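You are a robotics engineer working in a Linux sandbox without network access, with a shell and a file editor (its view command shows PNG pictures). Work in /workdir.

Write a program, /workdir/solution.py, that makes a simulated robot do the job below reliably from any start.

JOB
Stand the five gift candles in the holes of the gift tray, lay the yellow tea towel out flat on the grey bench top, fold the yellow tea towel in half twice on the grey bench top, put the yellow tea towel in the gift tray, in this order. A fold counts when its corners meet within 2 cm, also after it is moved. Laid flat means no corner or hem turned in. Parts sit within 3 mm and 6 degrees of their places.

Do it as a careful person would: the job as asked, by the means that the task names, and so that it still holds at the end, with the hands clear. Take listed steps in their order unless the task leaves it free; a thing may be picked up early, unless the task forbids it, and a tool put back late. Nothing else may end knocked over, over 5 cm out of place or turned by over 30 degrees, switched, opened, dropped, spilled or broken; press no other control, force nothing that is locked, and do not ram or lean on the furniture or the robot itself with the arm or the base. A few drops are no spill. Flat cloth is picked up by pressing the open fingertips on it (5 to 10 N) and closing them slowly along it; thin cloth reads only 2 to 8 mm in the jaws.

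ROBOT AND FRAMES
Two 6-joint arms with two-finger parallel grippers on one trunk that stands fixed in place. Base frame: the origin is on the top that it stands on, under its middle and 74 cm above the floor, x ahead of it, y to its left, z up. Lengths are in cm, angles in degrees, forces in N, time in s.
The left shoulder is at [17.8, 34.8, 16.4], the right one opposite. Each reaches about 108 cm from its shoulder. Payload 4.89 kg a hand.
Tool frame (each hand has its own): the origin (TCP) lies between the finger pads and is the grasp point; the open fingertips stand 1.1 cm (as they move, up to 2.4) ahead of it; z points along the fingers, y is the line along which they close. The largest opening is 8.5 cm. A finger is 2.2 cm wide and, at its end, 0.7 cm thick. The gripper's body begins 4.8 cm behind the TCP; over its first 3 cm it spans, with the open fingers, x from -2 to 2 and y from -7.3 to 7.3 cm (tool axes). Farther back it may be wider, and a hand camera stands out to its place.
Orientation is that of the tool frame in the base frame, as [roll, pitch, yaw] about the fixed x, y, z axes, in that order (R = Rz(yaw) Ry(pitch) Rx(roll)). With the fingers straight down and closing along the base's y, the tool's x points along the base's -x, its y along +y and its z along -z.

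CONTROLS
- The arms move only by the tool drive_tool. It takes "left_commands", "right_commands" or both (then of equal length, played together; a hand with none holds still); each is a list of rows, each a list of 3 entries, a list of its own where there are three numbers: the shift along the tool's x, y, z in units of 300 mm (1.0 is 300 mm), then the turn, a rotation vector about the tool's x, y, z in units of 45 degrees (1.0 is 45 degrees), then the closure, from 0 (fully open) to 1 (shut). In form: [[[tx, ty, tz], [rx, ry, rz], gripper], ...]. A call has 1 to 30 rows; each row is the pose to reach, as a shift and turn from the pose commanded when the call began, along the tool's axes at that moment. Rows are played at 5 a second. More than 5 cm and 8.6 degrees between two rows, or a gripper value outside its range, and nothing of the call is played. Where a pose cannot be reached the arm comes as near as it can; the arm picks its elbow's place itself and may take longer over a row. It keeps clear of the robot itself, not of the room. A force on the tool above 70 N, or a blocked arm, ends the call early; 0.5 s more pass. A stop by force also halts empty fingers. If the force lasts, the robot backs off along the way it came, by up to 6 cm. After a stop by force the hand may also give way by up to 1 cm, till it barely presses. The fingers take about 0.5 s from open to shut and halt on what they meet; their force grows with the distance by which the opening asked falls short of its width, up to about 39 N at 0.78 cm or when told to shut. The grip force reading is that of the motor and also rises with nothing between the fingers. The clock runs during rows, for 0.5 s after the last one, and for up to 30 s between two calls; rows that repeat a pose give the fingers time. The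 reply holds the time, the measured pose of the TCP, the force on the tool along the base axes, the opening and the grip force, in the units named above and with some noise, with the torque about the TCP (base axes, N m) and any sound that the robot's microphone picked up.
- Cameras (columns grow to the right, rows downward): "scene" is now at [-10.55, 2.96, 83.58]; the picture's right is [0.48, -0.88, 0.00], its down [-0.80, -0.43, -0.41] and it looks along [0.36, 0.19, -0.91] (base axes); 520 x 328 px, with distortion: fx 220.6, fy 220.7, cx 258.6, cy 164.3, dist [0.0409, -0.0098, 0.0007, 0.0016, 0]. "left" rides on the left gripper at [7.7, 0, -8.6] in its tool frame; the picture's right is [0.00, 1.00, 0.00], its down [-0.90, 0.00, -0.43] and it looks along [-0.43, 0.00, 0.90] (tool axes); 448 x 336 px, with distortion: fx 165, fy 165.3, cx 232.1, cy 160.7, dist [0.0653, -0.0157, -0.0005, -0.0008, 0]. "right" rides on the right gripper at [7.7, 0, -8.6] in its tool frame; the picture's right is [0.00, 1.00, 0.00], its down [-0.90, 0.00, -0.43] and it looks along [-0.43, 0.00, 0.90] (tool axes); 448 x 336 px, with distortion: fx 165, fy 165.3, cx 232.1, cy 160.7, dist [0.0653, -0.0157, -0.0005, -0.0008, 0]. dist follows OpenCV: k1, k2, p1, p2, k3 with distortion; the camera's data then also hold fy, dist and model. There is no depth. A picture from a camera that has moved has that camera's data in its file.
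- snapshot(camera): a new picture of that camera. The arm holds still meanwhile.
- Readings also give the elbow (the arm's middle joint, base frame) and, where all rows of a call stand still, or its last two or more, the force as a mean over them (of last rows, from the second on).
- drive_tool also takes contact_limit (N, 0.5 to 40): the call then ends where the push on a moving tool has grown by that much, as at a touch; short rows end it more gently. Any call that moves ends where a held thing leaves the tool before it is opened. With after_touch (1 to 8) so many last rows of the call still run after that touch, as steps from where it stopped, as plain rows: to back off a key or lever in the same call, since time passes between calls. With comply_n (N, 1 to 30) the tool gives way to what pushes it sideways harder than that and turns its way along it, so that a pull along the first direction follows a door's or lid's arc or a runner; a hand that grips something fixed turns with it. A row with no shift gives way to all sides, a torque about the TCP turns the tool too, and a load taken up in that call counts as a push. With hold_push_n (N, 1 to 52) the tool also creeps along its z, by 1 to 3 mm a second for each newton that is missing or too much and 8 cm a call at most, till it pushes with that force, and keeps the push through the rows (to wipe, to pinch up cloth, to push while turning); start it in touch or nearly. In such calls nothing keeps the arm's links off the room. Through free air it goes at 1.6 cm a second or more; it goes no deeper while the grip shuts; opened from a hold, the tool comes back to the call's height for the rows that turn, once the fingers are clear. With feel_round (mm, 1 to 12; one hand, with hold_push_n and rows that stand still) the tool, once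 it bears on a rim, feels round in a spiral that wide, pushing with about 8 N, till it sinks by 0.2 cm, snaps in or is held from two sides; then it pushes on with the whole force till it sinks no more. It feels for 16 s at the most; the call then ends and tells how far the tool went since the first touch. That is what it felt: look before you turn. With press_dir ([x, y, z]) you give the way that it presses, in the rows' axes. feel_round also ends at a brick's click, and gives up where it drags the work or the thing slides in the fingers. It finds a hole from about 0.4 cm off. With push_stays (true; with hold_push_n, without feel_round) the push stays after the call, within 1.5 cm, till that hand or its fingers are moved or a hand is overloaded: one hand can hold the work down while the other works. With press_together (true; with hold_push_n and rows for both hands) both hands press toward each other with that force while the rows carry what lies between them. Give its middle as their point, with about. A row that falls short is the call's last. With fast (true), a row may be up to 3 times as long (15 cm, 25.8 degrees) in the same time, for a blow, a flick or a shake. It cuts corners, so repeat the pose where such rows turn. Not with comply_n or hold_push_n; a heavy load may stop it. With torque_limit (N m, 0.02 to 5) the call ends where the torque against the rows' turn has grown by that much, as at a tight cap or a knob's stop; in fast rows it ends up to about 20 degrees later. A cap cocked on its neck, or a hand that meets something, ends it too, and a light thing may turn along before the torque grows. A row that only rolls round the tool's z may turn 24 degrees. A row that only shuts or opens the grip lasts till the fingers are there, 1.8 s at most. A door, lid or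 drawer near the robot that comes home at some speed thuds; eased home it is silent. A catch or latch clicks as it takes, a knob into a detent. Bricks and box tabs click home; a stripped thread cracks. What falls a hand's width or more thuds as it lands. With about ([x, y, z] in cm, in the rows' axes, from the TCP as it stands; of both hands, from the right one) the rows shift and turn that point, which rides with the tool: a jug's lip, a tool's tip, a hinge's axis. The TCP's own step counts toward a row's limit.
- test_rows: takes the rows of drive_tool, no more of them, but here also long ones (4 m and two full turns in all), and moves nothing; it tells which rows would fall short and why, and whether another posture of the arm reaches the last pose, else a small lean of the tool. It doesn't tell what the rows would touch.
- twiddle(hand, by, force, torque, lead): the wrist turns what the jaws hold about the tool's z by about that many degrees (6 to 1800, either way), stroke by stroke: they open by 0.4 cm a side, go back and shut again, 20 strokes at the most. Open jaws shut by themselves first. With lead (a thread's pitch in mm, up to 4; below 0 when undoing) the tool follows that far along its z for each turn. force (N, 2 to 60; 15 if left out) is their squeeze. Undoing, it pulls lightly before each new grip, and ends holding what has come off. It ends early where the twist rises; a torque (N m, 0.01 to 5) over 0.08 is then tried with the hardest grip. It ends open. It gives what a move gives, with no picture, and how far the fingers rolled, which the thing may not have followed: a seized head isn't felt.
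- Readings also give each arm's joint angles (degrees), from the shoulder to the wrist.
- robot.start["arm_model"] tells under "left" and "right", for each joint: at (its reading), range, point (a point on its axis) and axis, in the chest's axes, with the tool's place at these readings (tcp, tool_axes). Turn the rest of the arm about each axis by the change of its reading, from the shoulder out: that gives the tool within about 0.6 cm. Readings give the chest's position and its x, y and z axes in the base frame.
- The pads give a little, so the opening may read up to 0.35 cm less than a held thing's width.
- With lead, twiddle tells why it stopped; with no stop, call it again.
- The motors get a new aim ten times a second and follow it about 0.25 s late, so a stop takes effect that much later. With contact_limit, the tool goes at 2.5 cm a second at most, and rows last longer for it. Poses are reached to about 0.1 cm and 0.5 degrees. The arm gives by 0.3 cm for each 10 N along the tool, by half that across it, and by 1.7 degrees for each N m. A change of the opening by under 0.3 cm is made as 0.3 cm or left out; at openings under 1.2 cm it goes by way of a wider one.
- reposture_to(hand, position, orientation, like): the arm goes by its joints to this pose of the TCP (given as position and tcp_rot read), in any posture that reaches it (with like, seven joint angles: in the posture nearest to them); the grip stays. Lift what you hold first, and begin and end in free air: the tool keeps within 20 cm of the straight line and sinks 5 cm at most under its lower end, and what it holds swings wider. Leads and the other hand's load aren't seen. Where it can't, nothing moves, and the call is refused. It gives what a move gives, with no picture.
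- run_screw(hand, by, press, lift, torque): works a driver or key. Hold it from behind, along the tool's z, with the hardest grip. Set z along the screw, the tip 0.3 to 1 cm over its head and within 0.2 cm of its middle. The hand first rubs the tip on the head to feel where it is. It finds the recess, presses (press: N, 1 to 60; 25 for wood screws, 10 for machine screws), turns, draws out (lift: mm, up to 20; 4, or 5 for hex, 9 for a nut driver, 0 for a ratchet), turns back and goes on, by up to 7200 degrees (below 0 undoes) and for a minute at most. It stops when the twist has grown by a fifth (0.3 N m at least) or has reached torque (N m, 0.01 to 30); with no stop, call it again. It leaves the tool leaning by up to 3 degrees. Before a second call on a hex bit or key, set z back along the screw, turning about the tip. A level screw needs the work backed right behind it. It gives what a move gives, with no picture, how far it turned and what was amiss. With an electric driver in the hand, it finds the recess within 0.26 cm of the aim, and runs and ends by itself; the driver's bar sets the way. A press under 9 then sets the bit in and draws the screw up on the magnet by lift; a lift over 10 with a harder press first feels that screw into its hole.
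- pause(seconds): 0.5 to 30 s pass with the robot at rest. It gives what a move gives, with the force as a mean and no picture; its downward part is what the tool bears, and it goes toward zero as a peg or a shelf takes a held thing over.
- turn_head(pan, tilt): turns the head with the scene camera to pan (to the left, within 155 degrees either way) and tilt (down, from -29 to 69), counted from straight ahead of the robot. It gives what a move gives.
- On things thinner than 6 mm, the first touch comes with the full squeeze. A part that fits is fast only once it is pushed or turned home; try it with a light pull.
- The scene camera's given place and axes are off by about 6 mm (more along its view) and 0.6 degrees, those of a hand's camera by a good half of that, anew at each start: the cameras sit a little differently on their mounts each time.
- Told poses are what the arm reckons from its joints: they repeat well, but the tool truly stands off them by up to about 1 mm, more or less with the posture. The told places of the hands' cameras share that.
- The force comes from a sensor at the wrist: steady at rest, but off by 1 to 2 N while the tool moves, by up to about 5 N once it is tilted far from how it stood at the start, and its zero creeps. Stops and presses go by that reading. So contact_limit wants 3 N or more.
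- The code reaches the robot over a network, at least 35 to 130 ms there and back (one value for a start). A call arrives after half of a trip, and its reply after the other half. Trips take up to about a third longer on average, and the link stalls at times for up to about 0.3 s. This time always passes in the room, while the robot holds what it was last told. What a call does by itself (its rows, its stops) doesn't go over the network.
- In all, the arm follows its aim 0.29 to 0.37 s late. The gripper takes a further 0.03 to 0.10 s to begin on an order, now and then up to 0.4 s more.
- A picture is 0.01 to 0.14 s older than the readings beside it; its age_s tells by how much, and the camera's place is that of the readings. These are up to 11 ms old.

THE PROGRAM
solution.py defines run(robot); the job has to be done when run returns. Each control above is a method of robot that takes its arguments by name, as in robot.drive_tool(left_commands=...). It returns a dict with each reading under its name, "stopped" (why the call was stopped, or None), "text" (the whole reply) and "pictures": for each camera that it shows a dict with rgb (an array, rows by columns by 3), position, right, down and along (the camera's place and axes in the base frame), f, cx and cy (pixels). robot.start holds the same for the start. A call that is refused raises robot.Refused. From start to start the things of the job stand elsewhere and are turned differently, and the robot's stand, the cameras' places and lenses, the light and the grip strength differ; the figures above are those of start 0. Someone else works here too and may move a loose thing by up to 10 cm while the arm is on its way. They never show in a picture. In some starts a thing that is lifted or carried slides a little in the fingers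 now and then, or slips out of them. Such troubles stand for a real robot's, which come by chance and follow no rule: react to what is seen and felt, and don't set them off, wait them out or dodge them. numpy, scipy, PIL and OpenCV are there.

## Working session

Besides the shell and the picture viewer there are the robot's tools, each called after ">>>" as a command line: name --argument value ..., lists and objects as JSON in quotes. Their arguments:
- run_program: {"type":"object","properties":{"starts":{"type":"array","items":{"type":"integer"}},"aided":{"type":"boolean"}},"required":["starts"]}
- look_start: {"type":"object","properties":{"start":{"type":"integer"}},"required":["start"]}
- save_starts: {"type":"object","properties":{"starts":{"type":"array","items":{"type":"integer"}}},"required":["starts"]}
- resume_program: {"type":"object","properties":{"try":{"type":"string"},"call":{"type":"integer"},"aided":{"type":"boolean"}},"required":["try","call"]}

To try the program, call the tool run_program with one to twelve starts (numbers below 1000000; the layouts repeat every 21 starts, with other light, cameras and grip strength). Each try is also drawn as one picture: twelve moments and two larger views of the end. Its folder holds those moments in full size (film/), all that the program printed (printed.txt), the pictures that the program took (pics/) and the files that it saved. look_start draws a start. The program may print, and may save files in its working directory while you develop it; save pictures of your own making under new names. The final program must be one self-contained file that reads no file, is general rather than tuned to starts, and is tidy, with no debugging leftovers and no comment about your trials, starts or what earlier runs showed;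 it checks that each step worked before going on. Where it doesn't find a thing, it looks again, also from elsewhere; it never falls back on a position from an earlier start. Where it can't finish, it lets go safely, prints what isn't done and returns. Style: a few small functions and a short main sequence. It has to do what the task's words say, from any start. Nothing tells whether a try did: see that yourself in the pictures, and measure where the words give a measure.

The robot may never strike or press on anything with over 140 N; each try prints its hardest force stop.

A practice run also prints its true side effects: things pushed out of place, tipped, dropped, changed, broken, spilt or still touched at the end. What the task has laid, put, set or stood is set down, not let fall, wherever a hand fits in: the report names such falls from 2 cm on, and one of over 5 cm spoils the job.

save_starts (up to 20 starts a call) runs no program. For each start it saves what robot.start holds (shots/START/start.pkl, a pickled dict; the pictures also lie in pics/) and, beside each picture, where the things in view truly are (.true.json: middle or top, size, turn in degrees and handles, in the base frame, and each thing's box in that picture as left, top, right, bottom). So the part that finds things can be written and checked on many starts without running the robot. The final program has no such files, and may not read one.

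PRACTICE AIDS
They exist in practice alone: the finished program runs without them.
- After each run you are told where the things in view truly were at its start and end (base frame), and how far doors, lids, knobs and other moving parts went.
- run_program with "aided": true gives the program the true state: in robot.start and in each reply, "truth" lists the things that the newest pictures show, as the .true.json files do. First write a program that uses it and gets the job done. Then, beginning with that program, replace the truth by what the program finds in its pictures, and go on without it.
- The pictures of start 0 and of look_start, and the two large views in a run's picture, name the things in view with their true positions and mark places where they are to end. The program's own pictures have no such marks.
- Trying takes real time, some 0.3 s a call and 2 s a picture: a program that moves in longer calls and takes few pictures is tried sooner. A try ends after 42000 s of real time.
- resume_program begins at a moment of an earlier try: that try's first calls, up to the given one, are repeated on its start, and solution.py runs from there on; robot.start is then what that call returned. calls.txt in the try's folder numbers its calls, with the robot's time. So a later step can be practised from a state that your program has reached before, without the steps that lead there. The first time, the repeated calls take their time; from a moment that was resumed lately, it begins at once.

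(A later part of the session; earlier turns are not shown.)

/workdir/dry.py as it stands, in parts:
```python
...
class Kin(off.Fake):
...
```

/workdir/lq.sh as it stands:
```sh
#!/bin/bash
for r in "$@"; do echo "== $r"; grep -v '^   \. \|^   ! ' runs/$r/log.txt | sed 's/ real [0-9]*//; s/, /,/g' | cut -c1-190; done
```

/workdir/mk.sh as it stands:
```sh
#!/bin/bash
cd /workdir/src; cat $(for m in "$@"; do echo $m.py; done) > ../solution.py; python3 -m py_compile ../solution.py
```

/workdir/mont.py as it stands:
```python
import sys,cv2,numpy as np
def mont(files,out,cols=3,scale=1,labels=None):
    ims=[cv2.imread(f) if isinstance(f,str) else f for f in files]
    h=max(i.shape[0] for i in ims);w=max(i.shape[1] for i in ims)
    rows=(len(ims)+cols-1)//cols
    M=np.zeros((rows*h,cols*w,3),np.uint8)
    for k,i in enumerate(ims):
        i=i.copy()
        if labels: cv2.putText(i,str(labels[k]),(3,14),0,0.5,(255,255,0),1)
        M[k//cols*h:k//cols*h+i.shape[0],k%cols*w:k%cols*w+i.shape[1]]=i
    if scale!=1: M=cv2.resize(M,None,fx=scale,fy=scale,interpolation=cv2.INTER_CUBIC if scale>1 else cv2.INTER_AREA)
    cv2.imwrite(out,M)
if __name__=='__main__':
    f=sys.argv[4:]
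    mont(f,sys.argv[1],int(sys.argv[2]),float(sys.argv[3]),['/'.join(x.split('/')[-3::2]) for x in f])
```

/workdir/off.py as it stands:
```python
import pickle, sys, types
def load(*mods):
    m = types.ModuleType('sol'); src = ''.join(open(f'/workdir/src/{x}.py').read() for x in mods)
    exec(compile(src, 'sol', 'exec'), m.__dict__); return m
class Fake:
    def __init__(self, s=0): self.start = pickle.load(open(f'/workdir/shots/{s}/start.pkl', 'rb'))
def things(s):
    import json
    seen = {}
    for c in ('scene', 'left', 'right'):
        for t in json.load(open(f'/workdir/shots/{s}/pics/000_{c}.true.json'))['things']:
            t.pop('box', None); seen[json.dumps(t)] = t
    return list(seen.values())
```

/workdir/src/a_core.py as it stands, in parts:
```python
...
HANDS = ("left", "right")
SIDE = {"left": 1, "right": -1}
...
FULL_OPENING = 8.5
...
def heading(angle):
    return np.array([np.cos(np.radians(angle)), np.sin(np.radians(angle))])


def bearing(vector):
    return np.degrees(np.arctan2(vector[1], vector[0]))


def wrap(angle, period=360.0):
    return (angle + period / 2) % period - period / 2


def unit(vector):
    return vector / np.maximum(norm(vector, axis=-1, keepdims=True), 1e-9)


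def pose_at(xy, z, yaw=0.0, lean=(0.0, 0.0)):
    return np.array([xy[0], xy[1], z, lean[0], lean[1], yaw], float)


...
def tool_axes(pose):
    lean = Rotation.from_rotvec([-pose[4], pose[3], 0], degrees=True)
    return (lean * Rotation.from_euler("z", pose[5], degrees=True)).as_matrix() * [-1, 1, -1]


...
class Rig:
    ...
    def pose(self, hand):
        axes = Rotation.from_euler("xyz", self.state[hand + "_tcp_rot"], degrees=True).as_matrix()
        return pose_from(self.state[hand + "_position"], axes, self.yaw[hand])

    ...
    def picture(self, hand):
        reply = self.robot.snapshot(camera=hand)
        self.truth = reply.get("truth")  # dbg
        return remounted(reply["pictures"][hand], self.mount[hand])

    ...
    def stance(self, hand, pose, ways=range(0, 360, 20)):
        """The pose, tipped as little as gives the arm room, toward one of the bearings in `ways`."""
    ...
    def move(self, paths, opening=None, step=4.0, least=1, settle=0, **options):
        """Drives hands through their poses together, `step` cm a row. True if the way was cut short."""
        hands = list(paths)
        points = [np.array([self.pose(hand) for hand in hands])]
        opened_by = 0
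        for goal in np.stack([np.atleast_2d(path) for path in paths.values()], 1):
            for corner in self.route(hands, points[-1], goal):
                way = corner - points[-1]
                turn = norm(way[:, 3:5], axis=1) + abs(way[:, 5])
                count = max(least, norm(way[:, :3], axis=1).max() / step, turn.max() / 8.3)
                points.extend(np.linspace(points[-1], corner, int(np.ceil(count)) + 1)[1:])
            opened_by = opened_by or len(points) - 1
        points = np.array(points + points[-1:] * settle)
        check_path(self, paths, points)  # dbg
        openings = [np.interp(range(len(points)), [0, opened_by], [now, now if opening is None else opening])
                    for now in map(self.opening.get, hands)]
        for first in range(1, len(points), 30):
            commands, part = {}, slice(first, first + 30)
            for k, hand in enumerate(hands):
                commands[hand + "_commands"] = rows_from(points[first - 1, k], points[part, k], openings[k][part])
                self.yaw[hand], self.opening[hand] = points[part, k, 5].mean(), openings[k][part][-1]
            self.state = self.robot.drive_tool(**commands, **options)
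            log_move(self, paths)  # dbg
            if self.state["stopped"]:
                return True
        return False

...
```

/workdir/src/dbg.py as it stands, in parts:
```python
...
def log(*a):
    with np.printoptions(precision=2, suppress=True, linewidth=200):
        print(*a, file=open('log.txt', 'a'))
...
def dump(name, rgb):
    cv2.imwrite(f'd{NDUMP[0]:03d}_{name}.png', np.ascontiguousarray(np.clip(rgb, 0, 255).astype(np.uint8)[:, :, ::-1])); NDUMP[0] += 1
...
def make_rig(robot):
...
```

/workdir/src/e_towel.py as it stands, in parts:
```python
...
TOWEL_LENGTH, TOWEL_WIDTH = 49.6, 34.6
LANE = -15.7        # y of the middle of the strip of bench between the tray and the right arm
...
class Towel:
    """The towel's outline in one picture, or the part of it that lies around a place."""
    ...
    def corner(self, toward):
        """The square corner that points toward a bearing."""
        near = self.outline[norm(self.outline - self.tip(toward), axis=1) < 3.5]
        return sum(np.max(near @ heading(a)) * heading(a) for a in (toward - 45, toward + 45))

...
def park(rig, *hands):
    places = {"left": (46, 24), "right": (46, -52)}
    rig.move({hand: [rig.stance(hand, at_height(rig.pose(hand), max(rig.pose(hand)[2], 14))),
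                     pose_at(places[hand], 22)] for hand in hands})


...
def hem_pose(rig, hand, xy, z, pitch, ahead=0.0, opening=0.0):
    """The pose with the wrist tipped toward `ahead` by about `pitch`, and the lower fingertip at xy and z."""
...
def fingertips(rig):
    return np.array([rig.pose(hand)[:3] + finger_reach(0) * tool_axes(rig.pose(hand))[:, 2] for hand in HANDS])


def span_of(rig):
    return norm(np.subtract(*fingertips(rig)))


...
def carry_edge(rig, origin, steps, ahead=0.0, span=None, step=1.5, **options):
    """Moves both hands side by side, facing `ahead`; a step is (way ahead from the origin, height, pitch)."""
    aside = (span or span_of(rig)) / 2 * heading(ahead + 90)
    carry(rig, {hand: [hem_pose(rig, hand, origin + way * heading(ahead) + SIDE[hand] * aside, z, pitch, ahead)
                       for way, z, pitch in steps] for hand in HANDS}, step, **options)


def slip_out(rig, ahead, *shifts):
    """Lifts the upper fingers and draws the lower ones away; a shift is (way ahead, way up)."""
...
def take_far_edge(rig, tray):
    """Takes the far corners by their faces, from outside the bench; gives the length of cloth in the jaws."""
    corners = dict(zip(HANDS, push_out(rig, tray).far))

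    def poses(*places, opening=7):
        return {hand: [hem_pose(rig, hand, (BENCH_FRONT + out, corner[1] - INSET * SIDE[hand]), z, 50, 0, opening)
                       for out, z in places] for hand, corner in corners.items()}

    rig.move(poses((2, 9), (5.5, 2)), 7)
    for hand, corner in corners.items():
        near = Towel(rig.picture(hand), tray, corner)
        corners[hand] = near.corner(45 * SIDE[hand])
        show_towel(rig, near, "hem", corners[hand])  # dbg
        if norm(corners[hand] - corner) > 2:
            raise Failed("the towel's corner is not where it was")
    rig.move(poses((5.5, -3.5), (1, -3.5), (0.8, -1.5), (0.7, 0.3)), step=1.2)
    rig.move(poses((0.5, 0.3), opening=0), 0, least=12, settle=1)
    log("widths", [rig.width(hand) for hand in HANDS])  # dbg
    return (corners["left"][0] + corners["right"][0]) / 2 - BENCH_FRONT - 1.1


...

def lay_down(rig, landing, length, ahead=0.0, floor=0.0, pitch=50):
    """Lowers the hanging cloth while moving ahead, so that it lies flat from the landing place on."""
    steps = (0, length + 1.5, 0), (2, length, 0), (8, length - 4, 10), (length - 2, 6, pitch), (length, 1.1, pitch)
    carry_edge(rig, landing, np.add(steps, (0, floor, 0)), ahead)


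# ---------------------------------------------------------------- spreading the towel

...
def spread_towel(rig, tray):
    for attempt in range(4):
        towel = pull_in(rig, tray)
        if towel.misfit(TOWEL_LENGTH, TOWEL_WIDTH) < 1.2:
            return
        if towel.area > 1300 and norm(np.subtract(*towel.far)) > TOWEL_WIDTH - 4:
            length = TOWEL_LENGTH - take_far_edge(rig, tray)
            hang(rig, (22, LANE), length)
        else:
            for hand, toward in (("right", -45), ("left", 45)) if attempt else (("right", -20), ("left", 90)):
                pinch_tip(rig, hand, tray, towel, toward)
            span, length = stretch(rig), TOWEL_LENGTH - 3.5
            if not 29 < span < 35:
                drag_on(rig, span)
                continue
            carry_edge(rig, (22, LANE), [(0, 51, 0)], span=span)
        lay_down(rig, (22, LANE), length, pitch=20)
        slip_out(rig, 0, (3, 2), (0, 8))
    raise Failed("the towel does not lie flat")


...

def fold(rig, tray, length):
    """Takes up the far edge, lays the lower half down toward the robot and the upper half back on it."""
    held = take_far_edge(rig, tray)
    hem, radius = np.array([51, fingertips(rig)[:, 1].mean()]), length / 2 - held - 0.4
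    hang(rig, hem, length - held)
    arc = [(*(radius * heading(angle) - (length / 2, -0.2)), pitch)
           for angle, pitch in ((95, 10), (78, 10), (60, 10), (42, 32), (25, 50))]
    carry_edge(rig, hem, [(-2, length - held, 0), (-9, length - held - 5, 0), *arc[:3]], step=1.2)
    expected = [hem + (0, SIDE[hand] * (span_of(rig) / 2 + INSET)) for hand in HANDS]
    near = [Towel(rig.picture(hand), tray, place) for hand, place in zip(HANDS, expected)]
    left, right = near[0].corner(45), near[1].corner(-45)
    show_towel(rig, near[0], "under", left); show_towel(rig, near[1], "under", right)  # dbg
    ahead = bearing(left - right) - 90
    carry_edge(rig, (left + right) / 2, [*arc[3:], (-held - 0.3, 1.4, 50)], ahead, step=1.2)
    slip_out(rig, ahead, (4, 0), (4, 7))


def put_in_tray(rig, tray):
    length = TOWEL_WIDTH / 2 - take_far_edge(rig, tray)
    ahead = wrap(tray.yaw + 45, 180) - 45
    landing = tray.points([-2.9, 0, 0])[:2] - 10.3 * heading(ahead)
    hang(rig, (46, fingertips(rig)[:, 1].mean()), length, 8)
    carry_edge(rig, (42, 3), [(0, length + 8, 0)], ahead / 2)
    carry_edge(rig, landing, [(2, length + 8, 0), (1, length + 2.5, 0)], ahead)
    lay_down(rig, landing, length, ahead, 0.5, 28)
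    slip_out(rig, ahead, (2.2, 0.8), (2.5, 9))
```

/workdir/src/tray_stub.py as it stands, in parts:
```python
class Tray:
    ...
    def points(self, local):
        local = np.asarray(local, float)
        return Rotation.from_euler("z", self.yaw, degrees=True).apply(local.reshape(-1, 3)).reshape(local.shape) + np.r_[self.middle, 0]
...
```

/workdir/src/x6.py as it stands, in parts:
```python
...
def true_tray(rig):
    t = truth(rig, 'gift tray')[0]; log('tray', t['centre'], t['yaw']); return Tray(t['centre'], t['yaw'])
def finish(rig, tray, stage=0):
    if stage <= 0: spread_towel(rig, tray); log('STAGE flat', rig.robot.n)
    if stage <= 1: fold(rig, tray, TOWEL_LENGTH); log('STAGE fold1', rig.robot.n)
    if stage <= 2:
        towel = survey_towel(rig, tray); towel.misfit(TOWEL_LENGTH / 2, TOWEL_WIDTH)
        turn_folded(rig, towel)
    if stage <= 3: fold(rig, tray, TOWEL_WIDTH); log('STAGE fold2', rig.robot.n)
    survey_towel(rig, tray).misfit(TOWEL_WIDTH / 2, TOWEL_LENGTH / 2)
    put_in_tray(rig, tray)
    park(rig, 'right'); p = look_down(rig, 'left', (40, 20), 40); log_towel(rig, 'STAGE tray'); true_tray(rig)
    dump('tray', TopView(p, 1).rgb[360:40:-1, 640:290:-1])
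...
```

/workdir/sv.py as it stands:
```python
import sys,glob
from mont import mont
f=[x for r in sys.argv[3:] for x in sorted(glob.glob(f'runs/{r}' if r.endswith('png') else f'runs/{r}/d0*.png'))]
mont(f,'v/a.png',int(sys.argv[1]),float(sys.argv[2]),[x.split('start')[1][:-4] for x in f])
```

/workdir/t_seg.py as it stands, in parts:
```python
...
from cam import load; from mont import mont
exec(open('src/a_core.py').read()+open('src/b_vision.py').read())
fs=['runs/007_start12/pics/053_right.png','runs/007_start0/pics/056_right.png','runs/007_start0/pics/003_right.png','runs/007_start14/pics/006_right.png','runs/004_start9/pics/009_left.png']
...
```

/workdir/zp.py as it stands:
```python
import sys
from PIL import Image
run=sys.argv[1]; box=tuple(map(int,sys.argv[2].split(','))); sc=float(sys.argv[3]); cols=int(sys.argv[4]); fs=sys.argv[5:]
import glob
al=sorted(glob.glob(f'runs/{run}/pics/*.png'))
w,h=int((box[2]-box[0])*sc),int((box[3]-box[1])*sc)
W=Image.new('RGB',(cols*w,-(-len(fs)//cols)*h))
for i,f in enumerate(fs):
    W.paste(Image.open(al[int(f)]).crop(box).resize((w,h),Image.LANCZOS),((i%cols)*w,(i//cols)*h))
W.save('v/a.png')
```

```bash
cd /workdir && cat > inter.py <<'E'
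from dry import *
m=off.load('a_core','dbg','b_vision','tray_stub','e_towel')
from numpy.linalg import norm
UP=m.UP
def spheres(hand,pose):
    mirror = np.array([1, -1 if hand == "left" else 1, 1])
    base, tcp = np.array([6,-42,16.4]), pose[:3] * mirror
    x, y, z = m.tool_axes(pose).T * mirror
    wrist = tcp - 24.2 * z
    radius = norm((wrist - base)[:2])
    out = np.r_[m.heading(m.bearing(wrist - base) - np.degrees(np.arcsin(min(1,13.4 / radius)))), 0]
    side = np.array([-out[1], out[0], 0]); link = m.unit(np.cross(z, side))
    fe = wrist - 10 * link - 12.7 * side
    ahead, above = (fe - base) @ out, (fe - base)[2]; reach = np.hypot(ahead, above)
    sh = np.arctan2(ahead, above) - np.arccos(min(1,(42.5 ** 2 + reach ** 2 - 39.2 ** 2) / (85 * reach)))
    elbow = base + 42.5 * (np.sin(sh) * out + np.cos(sh) * UP)
    segs=[('sh',base,base+14*side,7.5),('up',base+13.8*side,elbow+13.8*side,6.0),('el',elbow,elbow+13.8*side,6),('fore',elbow,fe,4.5),('w1',fe,wrist-10*link,4.5),('w2',wrist-10*link,wrist,4.5),('w3',wrist,tcp-12*z,4.5),('cam',tcp+7.7*x-9.6*z,tcp-9*z,3),('fing',tcp-5*z,tcp,2)]
    return [(n,np.linspace(a,b,12)*mirror,r) for n,a,b,r in segs]
def gap(l,r):
    return min((round(norm(a[:,None]-b,axis=-1).min()-ra-rb,1),na,nb) for na,a,ra in spheres('left',np.array(l,float)) for nb,b,rb in spheres('right',np.array(r,float)))
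if __name__=='__main__':
    os.chdir('/tmp'); rig=m.make_rig(Kin())
    print(gap([44.7,24.7,25.63,0,-16,-180],[23.7,24.5,25.6,0,0,2]))
    print(gap([44.7,27,23.5,0,-16,-180],[23.5,26.3,24.2,0,0,2]))
    print(gap([44.6,24.4,32.5,0,-16,-180],[25.1,18.7,32.4,0,0,2]))
    print(gap([17.87,-15.27,12.65,0,0,0],[46,-52,22,0,0,2]))
    for cx in (34,38):
      for ahead in (-90,-80,-100):
        for y0 in (27,22):
            out=[]
            for way,z,p in ((2,24,0),(0,17,0),(8,12,10),(14,6,28),(16,1.6,28)):
                ps=[m.hem_pose(rig,h,np.array([cx,y0])+way*m.heading(ahead)+m.SIDE[h]*10.7*m.heading(ahead+90),z,p,ahead) for h in m.HANDS]
                out.append((gap(*ps),[round(norm(p[3:5])) for p in ps]))
            print(cx,ahead,y0,*[f'{g[0]}{g[1]}/{g[2]}{p}' for g,p in out])
E
python3 inter.py
```

```text
(np.float64(2.5), 'w1', 'fore')
(np.float64(2.4), 'w1', 'fore')
(np.float64(1.0), 'w1', 'w2')
(np.float64(4.6), 'w3', 'up')
34 -90 27 1.8w1/fore[16, 0] 1.2w1/fore[16, 0] 3.4w1/w2[10, 10] 5.7w1/w2[28, 28] 5.9w1/w2[28, 28]
34 -90 22 2.8w1/w2[0, 0] 2.8w1/w2[8, 0] 4.1w1/w2[10, 10] 6.3w1/w2[28, 28] 6.6w1/w2[28, 28]
34 -80 27 2.8w1/w2[0, 0] 2.8w1/w2[8, 0] 4.2w1/w2[10, 10] 6.6w1/w2[28, 28] 6.8w1/w2[28, 28]
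34 -80 22 3.4w1/w2[0, 0] 3.2w1/w2[0, 0] 5.0w1/w2[10, 10] 7.3w1/w2[28, 28] 7.5w1/w2[28, 28]
34 -100 27 3.8w1/w2[16, 0] 1.9up/cam[16, 0] 2.8w1/w2[10, 10] 4.8w1/w2[28, 28] 5.0w1/w2[28, 28]
34 -100 22 -0.4w1/fore[16, 0] -0.9w1/fore[16, 0] 3.3w1/w2[10, 10] 5.4w1/w2[28, 28] 5.6w1/w2[28, 28]
38 -90 27 2.3fore/w2[16, 0] 1.7w1/fore[16, 0] 3.3w1/w2[10, 10] 5.3w1/w2[28, 28] 5.6w1/w2[28, 28]
38 -90 22 2.8w1/w2[8, 0] 2.8w1/w2[8, 0] 3.8w1/w2[10, 10] 5.9w1/w2[28, 28] 6.2w1/w2[28, 28]
38 -80 27 2.8w1/w2[0, 0] 2.8w1/w2[8, 0] 4.0w1/w2[10, 10] 6.3w1/w2[28, 28] 6.5w1/w2[28, 28]
38 -80 22 3.4w1/w2[0, 0] 3.1w1/w2[0, 0] 4.7w1/w2[10, 10] 6.9w1/w2[28, 28] 7.2w1/w2[28, 28]
38 -100 27 3.8w1/w2[16, 0] 3.7w1/w2[16, 0] 2.8w1/w2[18, 10] 4.4w1/w2[28, 28] 4.7w1/w2[28, 28]
38 -100 22 0.0w1/fore[16, 0] -2.9w1/fore[24, 0] 3.1w1/w2[10, 10] 5.0w1/w2[28, 28] 5.2w1/w2[28, 28]
```

```bash
cd /workdir && cat > /tmp/i2.py <<'E'
import sys; sys.path.insert(0,'/workdir')
from inter import *
os.chdir('/tmp'); rig=m.make_rig(Kin())
def row(o,ahead,steps):
    out=[]
    for way,z,p in steps:
        ps=[m.hem_pose(rig,h,np.array(o)+way*m.heading(ahead)+m.SIDE[h]*10.7*m.heading(ahead+90),z,p,ahead) for h in m.HANDS]
        out.append((gap(*ps),[round(norm(p[3:5])) for p in ps]))
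    print(o,ahead,*[f'{g[0]}{g[1]}/{g[2]}{p}' for g,p in out])
for P in (30,38):
  for cx in (34,38):
    for y0 in (31,27,22):
        row((cx,y0),-90,[(w,z,P) for w,z in ((2,24),(0,17),(8,12),(14,6),(16,1.6),(19,12))])
    row((cx-12,20),0,[(w,z,P) for w,z in ((2,24),(0,17),(8,12),(14,6),(16,1.6),(19,12))])
  for a in (-20,-45,-70): row((42,3),a,[(0,24,P)])
E
python3 /tmp/i2.py
```

```text
(34, 31) -90 3.5w1/w2[30, 30] 3.2w1/w2[30, 30] 4.4w1/w2[30, 30] 5.3w1/w2[30, 30] 5.6w1/w2[30, 30] 6.0w1/w2[30, 30]
(34, 27) -90 4.1w1/w2[30, 30] 3.8w1/w2[30, 30] 5.0w1/w2[30, 30] 5.8w1/w2[30, 30] 6.1w1/w2[30, 30] 6.5w1/w2[30, 30]
(34, 22) -90 4.8w1/w2[30, 30] 4.5w1/w2[30, 30] 5.7w1/w2[30, 30] 6.5w1/w2[30, 30] 6.8w1/w2[30, 30] 7.1w1/w2[30, 30]
(22, 20) 0 12.4w2/w2[30, 30] 12.4w2/w2[30, 30] 12.4w2/w2[30, 30] 12.4w2/w2[30, 30] 12.4w2/w2[30, 30] 12.4w2/w2[30, 30]
(38, 31) -90 3.3w1/w2[30, 30] 3.1w1/w2[30, 30] 4.1w1/w2[30, 30] 5.0w1/w2[30, 30] 5.2w1/w2[30, 30] 5.6w1/w2[30, 30]
(38, 27) -90 3.8w1/w2[30, 30] 3.6w1/w2[30, 30] 4.7w1/w2[30, 30] 5.5w1/w2[30, 30] 5.8w1/w2[30, 30] 6.1w1/w2[30, 30]
(38, 22) -90 4.5w1/w2[30, 30] 4.3w1/w2[30, 30] 5.4w1/w2[30, 30] 6.1w1/w2[30, 30] 6.4w1/w2[30, 30] 6.7w1/w2[30, 30]
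(26, 20) 0 12.4w2/w2[30, 30] 12.4w2/w2[30, 30] 12.4w2/w2[30, 30] 12.4w2/w2[30, 30] 12.4w2/w2[30, 30] 12.4w2/w2[30, 30]
(42, 3) -20 12.4w2/w2[30, 30]
(42, 3) -45 11.5w2/w2[30, 30]
(42, 3) -70 8.9w1/w2[30, 30]
(34, 31) -90 4.2w1/w2[38, 38] 3.9w1/w2[38, 38] 5.2w1/w2[38, 38] 6.1w1/w2[38, 38] 6.4w1/w2[38, 38] 6.8w1/w2[38, 38]
(34, 27) -90 4.9w1/w2[38, 38] 4.5w1/w2[38, 38] 5.8w1/w2[38, 38] 6.7w1/w2[38, 38] 7.0w1/w2[38, 38] 7.3w1/w2[38, 38]
(34, 22) -90 5.7w1/w2[38, 38] 5.4w1/w2[38, 38] 6.6w1/w2[38, 38] 7.3w1/w2[38, 38] 7.6w1/w2[38, 38] 7.9w1/w2[38, 38]
(22, 20) 0 12.4w2/w2[38, 38] 12.4w2/w2[38, 38] 12.4w2/w2[38, 38] 12.4w2/w2[38, 38] 12.4w2/w2[38, 38] 12.4w2/w2[38, 38]
(38, 31) -90 4.0w1/w2[38, 38] 3.7w1/w2[38, 38] 4.9w1/w2[38, 38] 5.8w1/w2[38, 38] 6.0w1/w2[38, 38] 6.4w1/w2[38, 38]
(38, 27) -90 4.6w1/w2[38, 38] 4.3w1/w2[38, 38] 5.5w1/w2[38, 38] 6.3w1/w2[38, 38] 6.6w1/w2[38, 38] 6.9w1/w2[38, 38]
(38, 22) -90 5.3w1/w2[38, 38] 5.0w1/w2[38, 38] 6.2w1/w2[38, 38] 6.9w1/w2[38, 38] 7.2w1/w2[38, 38] 7.5w1/w2[38, 38]
(26, 20) 0 12.4w2/w2[38, 38] 12.4w2/w2[38, 38] 12.4w2/w2[38, 38] 12.4w2/w2[38, 38] 12.4w2/w2[38, 38] 12.4w2/w2[38, 38]
(42, 3) -20 12.4w2/w2[38, 38]
(42, 3) -45 11.7w2/w2[38, 38]
(42, 3) -70 9.6w1/w2[38, 38]
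```

```bash
cd /workdir && ls runs/021_start3/pics | head -8; python3 - <<'E'
from PIL import Image
import glob
W=Image.new('RGB',(1344,1008))
for i,s in enumerate((3,9,0,1)):
    f=sorted(glob.glob(f'/workdir/runs/021_start{s}/pics/*_left.png'))
    f=[x for x in f if '000_' not in x][0]
    W.paste(Image.open(f).resize((672,504),Image.LANCZOS),((i%2)*672,(i//2)*504))
W.save('/workdir/v/a.png')
E
python3 - <<'E'
import sys; sys.path.insert(0,'/workdir')
import off
for t in off.things(9):
    if 'candle' in t['name'] or 'tray' in t['name'] or 'hole' in t['name']: print(t)
E
```

```text
000_left.json
000_left.png
000_right.json
000_right.png
000_scene.json
000_scene.png
012_left.json
012_left.png
{'name': 'gift tray', 'centre': [33.4, 17.9, 1.5], 'size': [30.0, 32.0, 3.0], 'yaw': 13.0, 'tilt': 0, 'foot_top_z': [0.0, 3.0]}
{'name': 'gift candle', 'centre': [38.5, 52.5, 1.9], 'size': [3.8, 3.8, 5.2], 'yaw': 4.0, 'tilt': 90, 'foot_top_z': [-0.7, 4.4]}
{'name': 'gift candle', 'centre': [41.4, 38.8, 3.1], 'size': [3.8, 3.8, 5.2], 'yaw': 169.0, 'tilt': 46, 'foot_top_z': [-0.2, 6.4]}
{'name': 'gift candle', 'centre': [28.2, 37.3, 1.9], 'size': [3.8, 3.8, 5.2], 'yaw': -177.0, 'tilt': 90, 'foot_top_z': [-0.2, 4.0]}
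{'name': 'gift candle', 'centre': [30.1, 46.8, 3.5], 'size': [3.8, 3.8, 5.2], 'yaw': 93.0, 'tilt': 0, 'foot_top_z': [0.9, 6.1]}
{'name': 'gift candle', 'centre': [22.8, 53.2, 1.9], 'size': [3.8, 3.8, 5.2], 'yaw': -8.0, 'tilt': 90, 'foot_top_z': [-0.7, 4.4]}
{'name': 'gift tray', 'top': [30.6, 17.2, 0.5], 'size': [23.0, 30.8], 'yaw': 13.0}
{'name': 'candle board', 'centre': [35.5, 44.2, 0.5], 'size': [6.6, 32.0, 0.9], 'yaw': 90.0, 'tilt': 0, 'foot_top_z': [0.0, 0.9]}
{'name': 'birthday candle pack', 'centre': [41.4, -46.8, 0.9], 'size': [9.5, 4.0, 1.7], 'yaw': 93.0, 'tilt': 0, 'foot_top_z': [0.0, 1.7]}
```

View /workdir/v/a.png

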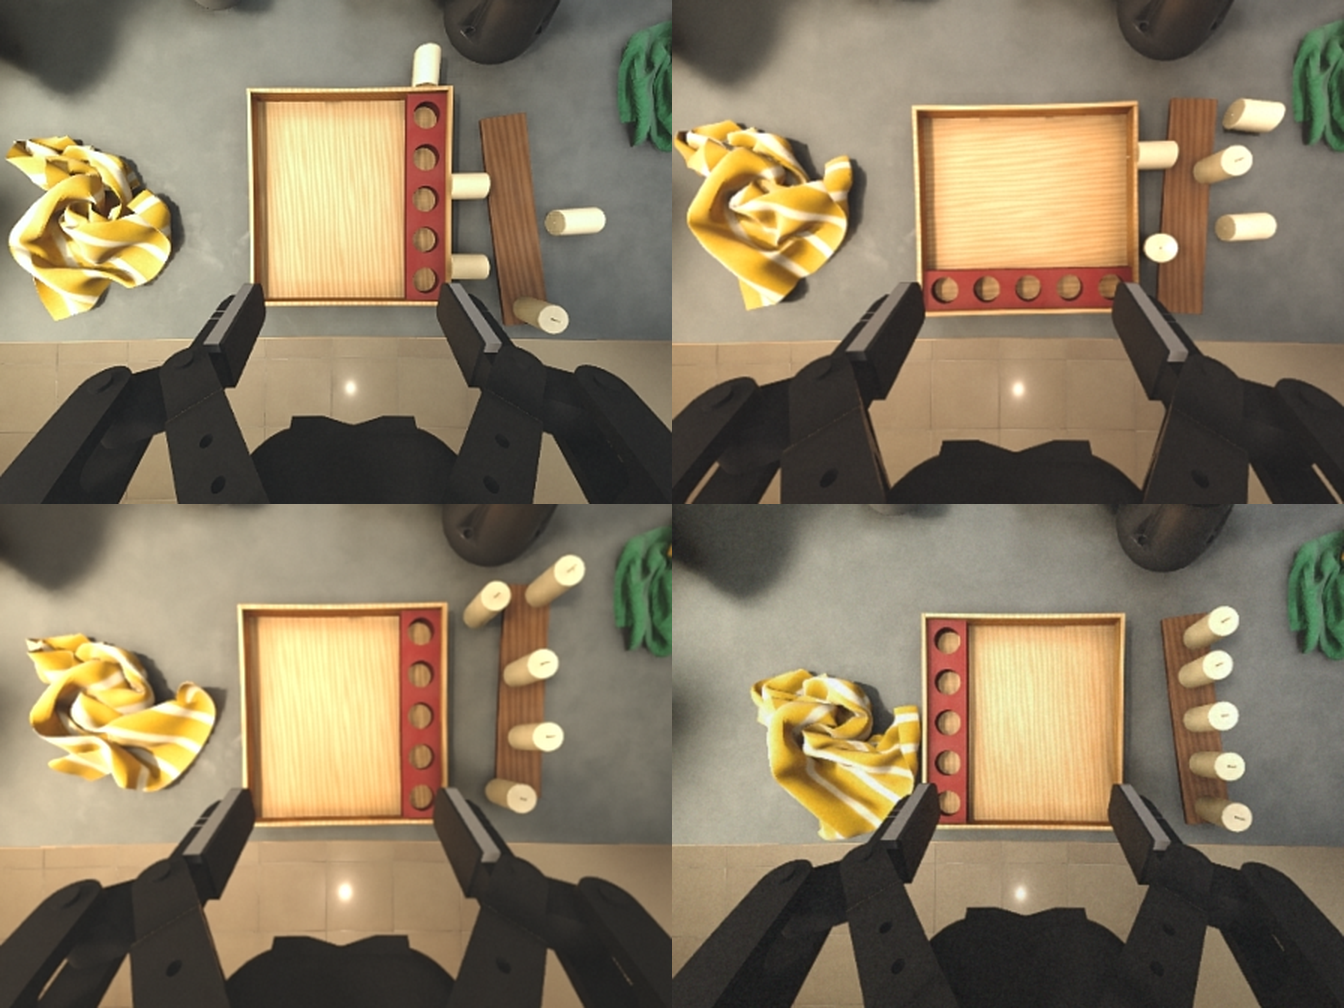

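```bash
cd /workdir && python3 - <<'E'
s=open('src/a_core.py').read()
s=s.replace('''            if self.state["stopped"]:
                return True
''','''            short = max(norm((self.pose(hand) - goal)[:2]) for hand, goal in zip(hands, points[part][-1]))
            if self.state["stopped"] or "out of reach" in self.state["text"] or short > 2:
                return True
''').replace('''            short = max(norm((self.pose(hand) - goal)[:2]) for hand, goal in zip(hands, points[part][-1]))
''','').replace(' or short > 2','')
open('src/a_core.py','w').write(s)
s=open('src/e_towel.py').read()
a=s.index('    rig.move(poses((2, 9), (5.5, 2)), 7)'); b=s.index('    rig.move(poses((0.5, 0.3), opening=0)')
s=s[:a]+'''    rig.move(poses((2, 9), (5.5, 2), (5.5, -3.5)), 7)
    rig.move(poses((1, -3.5), (0.8, -1.5), (0.7, 0.3)), step=1.2)
'''+s[b:]
a=s.index('def lay_down'); b=s.index('# ---------------------------------------------------------------- spreading')
s=s[:a]+'''def lay_down(rig, landing, length, ahead=0.0, floor=0.0, pitches=(0, 20)):
    """Lowers the hanging cloth while moving ahead, so that it lies flat from the landing place on."""
    places = (0, length + 1.5), (2, length), (8, length - 4), (length - 2, 6), (length, 1.1)
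    steps = [(way, floor + z, np.interp(way, (0, length - 2), pitches)) for way, z in places]
    carry_edge(rig, landing, steps, ahead)


'''+s[b:]
s=s.replace("lay_down(rig, (22, LANE), length, pitch=20)","lay_down(rig, (22, LANE), length)")
a=s.index('def fold(')
s=s[:a]+'''def fold(rig, tray, length):
    """Takes up the far edge, lays the lower half down toward the robot and the upper half back on it."""
    held = take_far_edge(rig, tray)
    free, radius = length - held, length / 2 - held - 0.6
    hem = np.array([50.5, fingertips(rig)[:, 1].mean()])
    carry_edge(rig, hem, [(6, 6, 40), (9, free - 12, 0), (10, free + 1, 0), (10, free - 6, 0)], step=2)
    carry_edge(rig, hem, [(-11, free - 5, 0)], step=1.2)
    arc = [(*(radius * heading(angle) - (length / 2, -0.2)), pitch)
           for angle, pitch in ((95, 10), (78, 10), (60, 10), (42, 32), (25, 50))]
    for steps in arc[:3], [*arc[3:], (-held - 1, 1.4, 50)]:
        left, right = (Towel(rig.picture(hand), tray, hem + (0, SIDE[hand] * span_of(rig) / 2)).corner(45 * SIDE[hand])
                       for hand in HANDS)
        log("under", left, right)  # dbg
        hem, ahead = (left + right) / 2, bearing(left - right) - 90
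        carry_edge(rig, hem, steps, ahead, step=1.2)
    slip_out(rig, ahead, (4, 0), (4, 7))


def put_in_tray(rig, tray):
    length = TOWEL_WIDTH / 2 - take_far_edge(rig, tray)
    ahead = wrap(tray.yaw + 45, 180) - 45
    landing = tray.points([-2.9, 0, 0])[:2] - 10.3 * heading(ahead)
    carry_edge(rig, fingertips(rig).mean(0)[:2], [(0, 6, 40), (-8, length + 8, 30)], step=2)
    carry_edge(rig, (42, 3), [(0, length + 8, 30)], ahead / 2)
    carry_edge(rig, landing, [(2, length + 8, 30), (1, length + 2.5, 30)], ahead)
    lay_down(rig, landing, length, ahead, 0.5, (30, 30))
    slip_out(rig, ahead, (2, 1), (2.5, 9))
'''
open('src/e_towel.py','w').write(s)
s=open('src/x6.py').read()
s=s.replace("park(rig, 'right'); p = look_down","park(rig, 'left', 'right'); p = look_down")
open('src/x6.py','w').write(s)
E
./mk.sh a_core dbg b_vision tray_stub e_towel x6 x7
```

```text
(no output)
```

>>> resume_program --try "021_start3" --call 43 --aided true

```text
start 3: the program ran to its end; ended at 132 s after 20 calls; force stops 0; side effects: gs towel is still touched; picture: runs/023_start3/film.png
truly, at the start (base frame, cm): gift tray middle [29.6, 10.3, 1.5], turned 60.0 degrees; gift candle middle [50.9, 46.9, 3.5], turned 97.0 degrees; gift candle middle [44.4, 37.1, 1.9], turned 2.0 degrees; gift candle middle [37.8, 53.0, 1.9], turned 4.0 degrees; gift candle middle [32.2, 36.6, 1.9], turned -173.0 degrees; gift candle middle [17.4, 30.1, 1.9], turned 87.0 degrees; yellow tea towel middle [35.5, -19.3, 2.1], its own corners [[24.1, -24.9, 0.1], [31.1, -18.0, 0.1], [35.5, -11.6, 4.8], [52.5, -25.9, 0.2]], 24% lying open; grey bench top top [15.7, -10.4, 0.0], turned -90.0 degrees; gift tray top [28.2, 7.7, 0.5], turned 60.0 degrees; tealight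 pack middle [49.2, -46.8, 1.0], turned 93.0 degrees; birthday candle pack middle [41.4, -46.8, 0.9], turned 93.0 degrees; matchbox middle [33.8, -46.8, 0.8], turned 93.0 degrees; green mailer right inner wall middle [39.5, -58.6, 0.2], turned to 0.0 degrees (shut 90.0, open 0.0); green mailer right front ear middle [48.6, -66.7, 0.2], turned to -0.0 degrees (shut 90.0, open 0.0); green mailer right wall top middle [39.5, -62.1, 0.2], turned to 0.0 degrees (shut 90.0, open 0.0)
truly, at the end (base frame, cm): gift tray middle [34.0, 20.0, 1.5], turned 90.0 degrees; gift candle middle [50.9, 46.9, 3.5], turned 97.0 degrees; gift candle middle [44.4, 37.5, 1.9], turned 0.0 degrees; gift candle middle [37.8, 53.0, 1.9], turned 4.0 degrees; gift candle middle [32.2, 37.6, 1.9], turned 180.0 degrees; gift candle middle [15.4, 31.4, 1.9], turned 86.0 degrees; yellow tea towel middle [40.1, -15.3, 21.4], its own corners [[39.5, -32.2, 46.5], [39.5, 0.8, 46.3], [45.8, 1.5, 0.1], [44.1, -32.5, 0.1]], 14% lying open; grey bench top top [15.7, -10.4, 0.0], turned -90.0 degrees; gift tray top [34.0, 17.1, 0.5], turned 90.0 degrees
truly, parts that move: green mailer right inner wall turns from 90 (shut) to 0 (open) degrees: 0 at the start, 0 to 0 on the way, 0 at the end; green mailer right front ear turns from 90 (shut) to 0 (open) degrees: -0 at the start, -0 to -0 on the way, -0 at the end; green mailer right wall top turns from 90 (shut) to 0 (open) degrees: 0 at the start, 0 to 0 on the way, 0 at the end; green mailer right outer wall turns from 90 (shut) to 0 (open) degrees: -0 at the start, -0 to -0 on the way, -0 at the end
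```

```bash
cd /workdir && ./lq.sh 023_start3 && python3 sv.py 5 0.8 023_start3
```

```text
== 023_start3
# survey call 3 t 94.8 [[56.9,-30.9,0.3],[56.0,2.8,0.1],[7.1,2.7,0.5],[7.7,-31.3,1.2]] 1.0 1.2
  area 1737 [56.2  3.4] [ 56.4 -31. ] [5.8 3.4] [  5.2 -31.6]
# survey call 11 t 109.6 [[57.6,-32.6,-0.7],[57.3,1.2,-0.8],[8.9,2.2,0.4],[8.7,-31.7,1.2]] 0.98 1.2
  area 1715 [57.11  1.93] [ 56.98 -32.84] [7.82 2.89] [  6.56 -31.78]
widths [0.16,0.2]
# carry call 17 t 131.3 [[39.5,-32.2,46.5],[39.5,0.8,46.3],[45.8,1.5,0.1],[44.1,-32.5,0.1]] 0.14 46.5
FAILED the towel is not in view
# end call 20 t 131.3 [[39.5,-32.2,46.5],[39.5,0.8,46.3],[45.8,1.5,0.1],[44.1,-32.5,0.1]] 0.14 46.5
```

View /workdir/v/a.png

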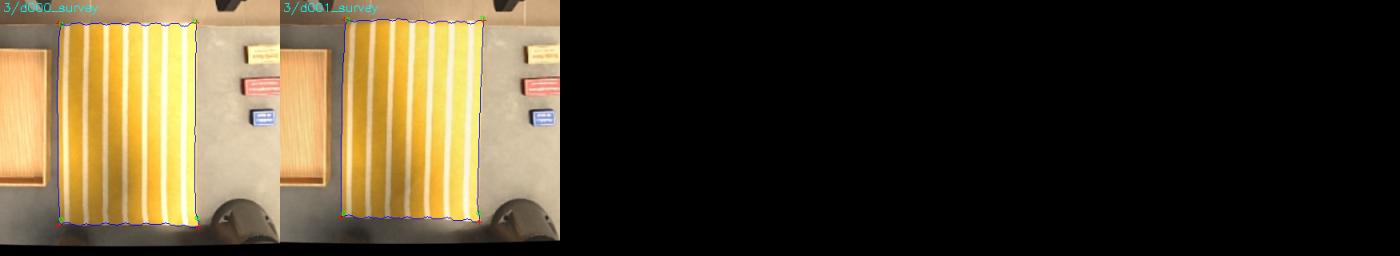

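```bash
cd /workdir && python3 zp.py 023_start3 0,0,448,336 1.3 2 -3 -2
```

```text
(no output)
```

View /workdir/v/a.png

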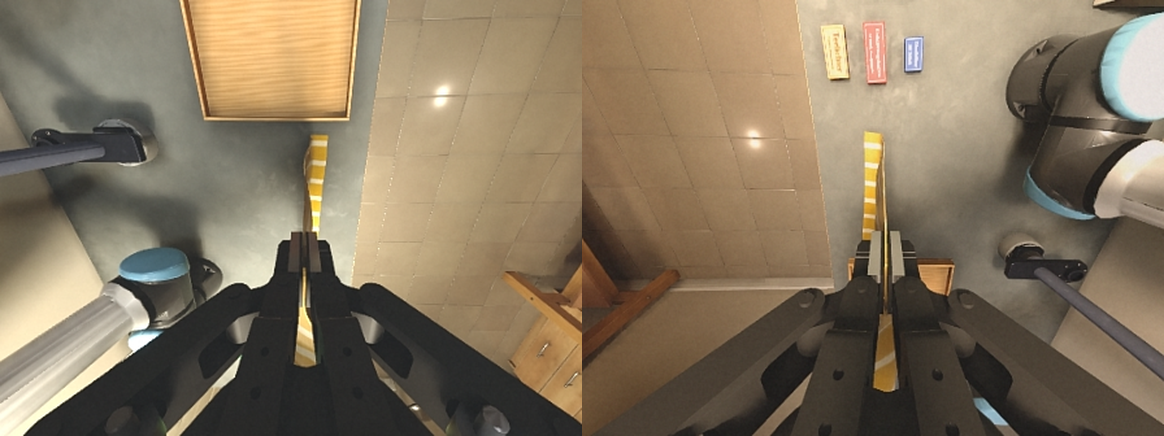

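```bash
cd /workdir && cat > src/x8.py <<'E'
def view(rig, hand, target, height, yaw=0):
    xy = np.array(target[:2]) + (3.3 + 0.33 * height) * heading(yaw)
    try:
        rig.move({hand: rig.stance(hand, pose_at(xy, height - 11, yaw, 25 * heading(yaw)))}, FULL_OPENING, settle=1)
    except Failed as e:
        log('no view', e); return None
    p = rig.picture(hand); return dict(p, hand=hand, truth=rig.truth, pose=rig.pose(hand))
def run(robot):
    rig = make_rig(robot); tray = true_tray(rig); D = {}
    park(rig, 'right')
    D['A'] = view(rig, 'left', (31, 16), 48)
    strip = tray.points([11.5, 0, 0])
    for k, (h, yaw) in enumerate(((30, -70), (30, 0), (30, 60))): D[f'L{k}'] = view(rig, 'left', strip, h, yaw)
    D['B'] = view(rig, 'left', (36, 36), 34)
    D['C'] = view(rig, 'left', (36, 56), 34)
    D['D'] = view(rig, 'left', (20, 46), 30)
    cs = {tuple(t['centre']): t for k in 'ABCD' if D[k] for t in D[k]['truth'] if t['name'] == 'gift candle'}
    for k, t in enumerate(cs.values()):
        if t['tilt'] > 5: D[f'c{k}'] = view(rig, 'left', t['centre'], 22)
    rig.move({'left': pose_at((45, 58), 25)})
    for k, (h, yaw) in enumerate(((32, -10), (32, -80))): D[f'R{k}'] = view(rig, 'right', strip, h, yaw)
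    D['R2'] = view(rig, 'right', (32, 0), 54)
    pickle.dump(D, open('views.pkl', 'wb'))
E
./mk.sh a_core dbg b_vision tray_stub e_towel x6 x8
```

```text
(no output)
```

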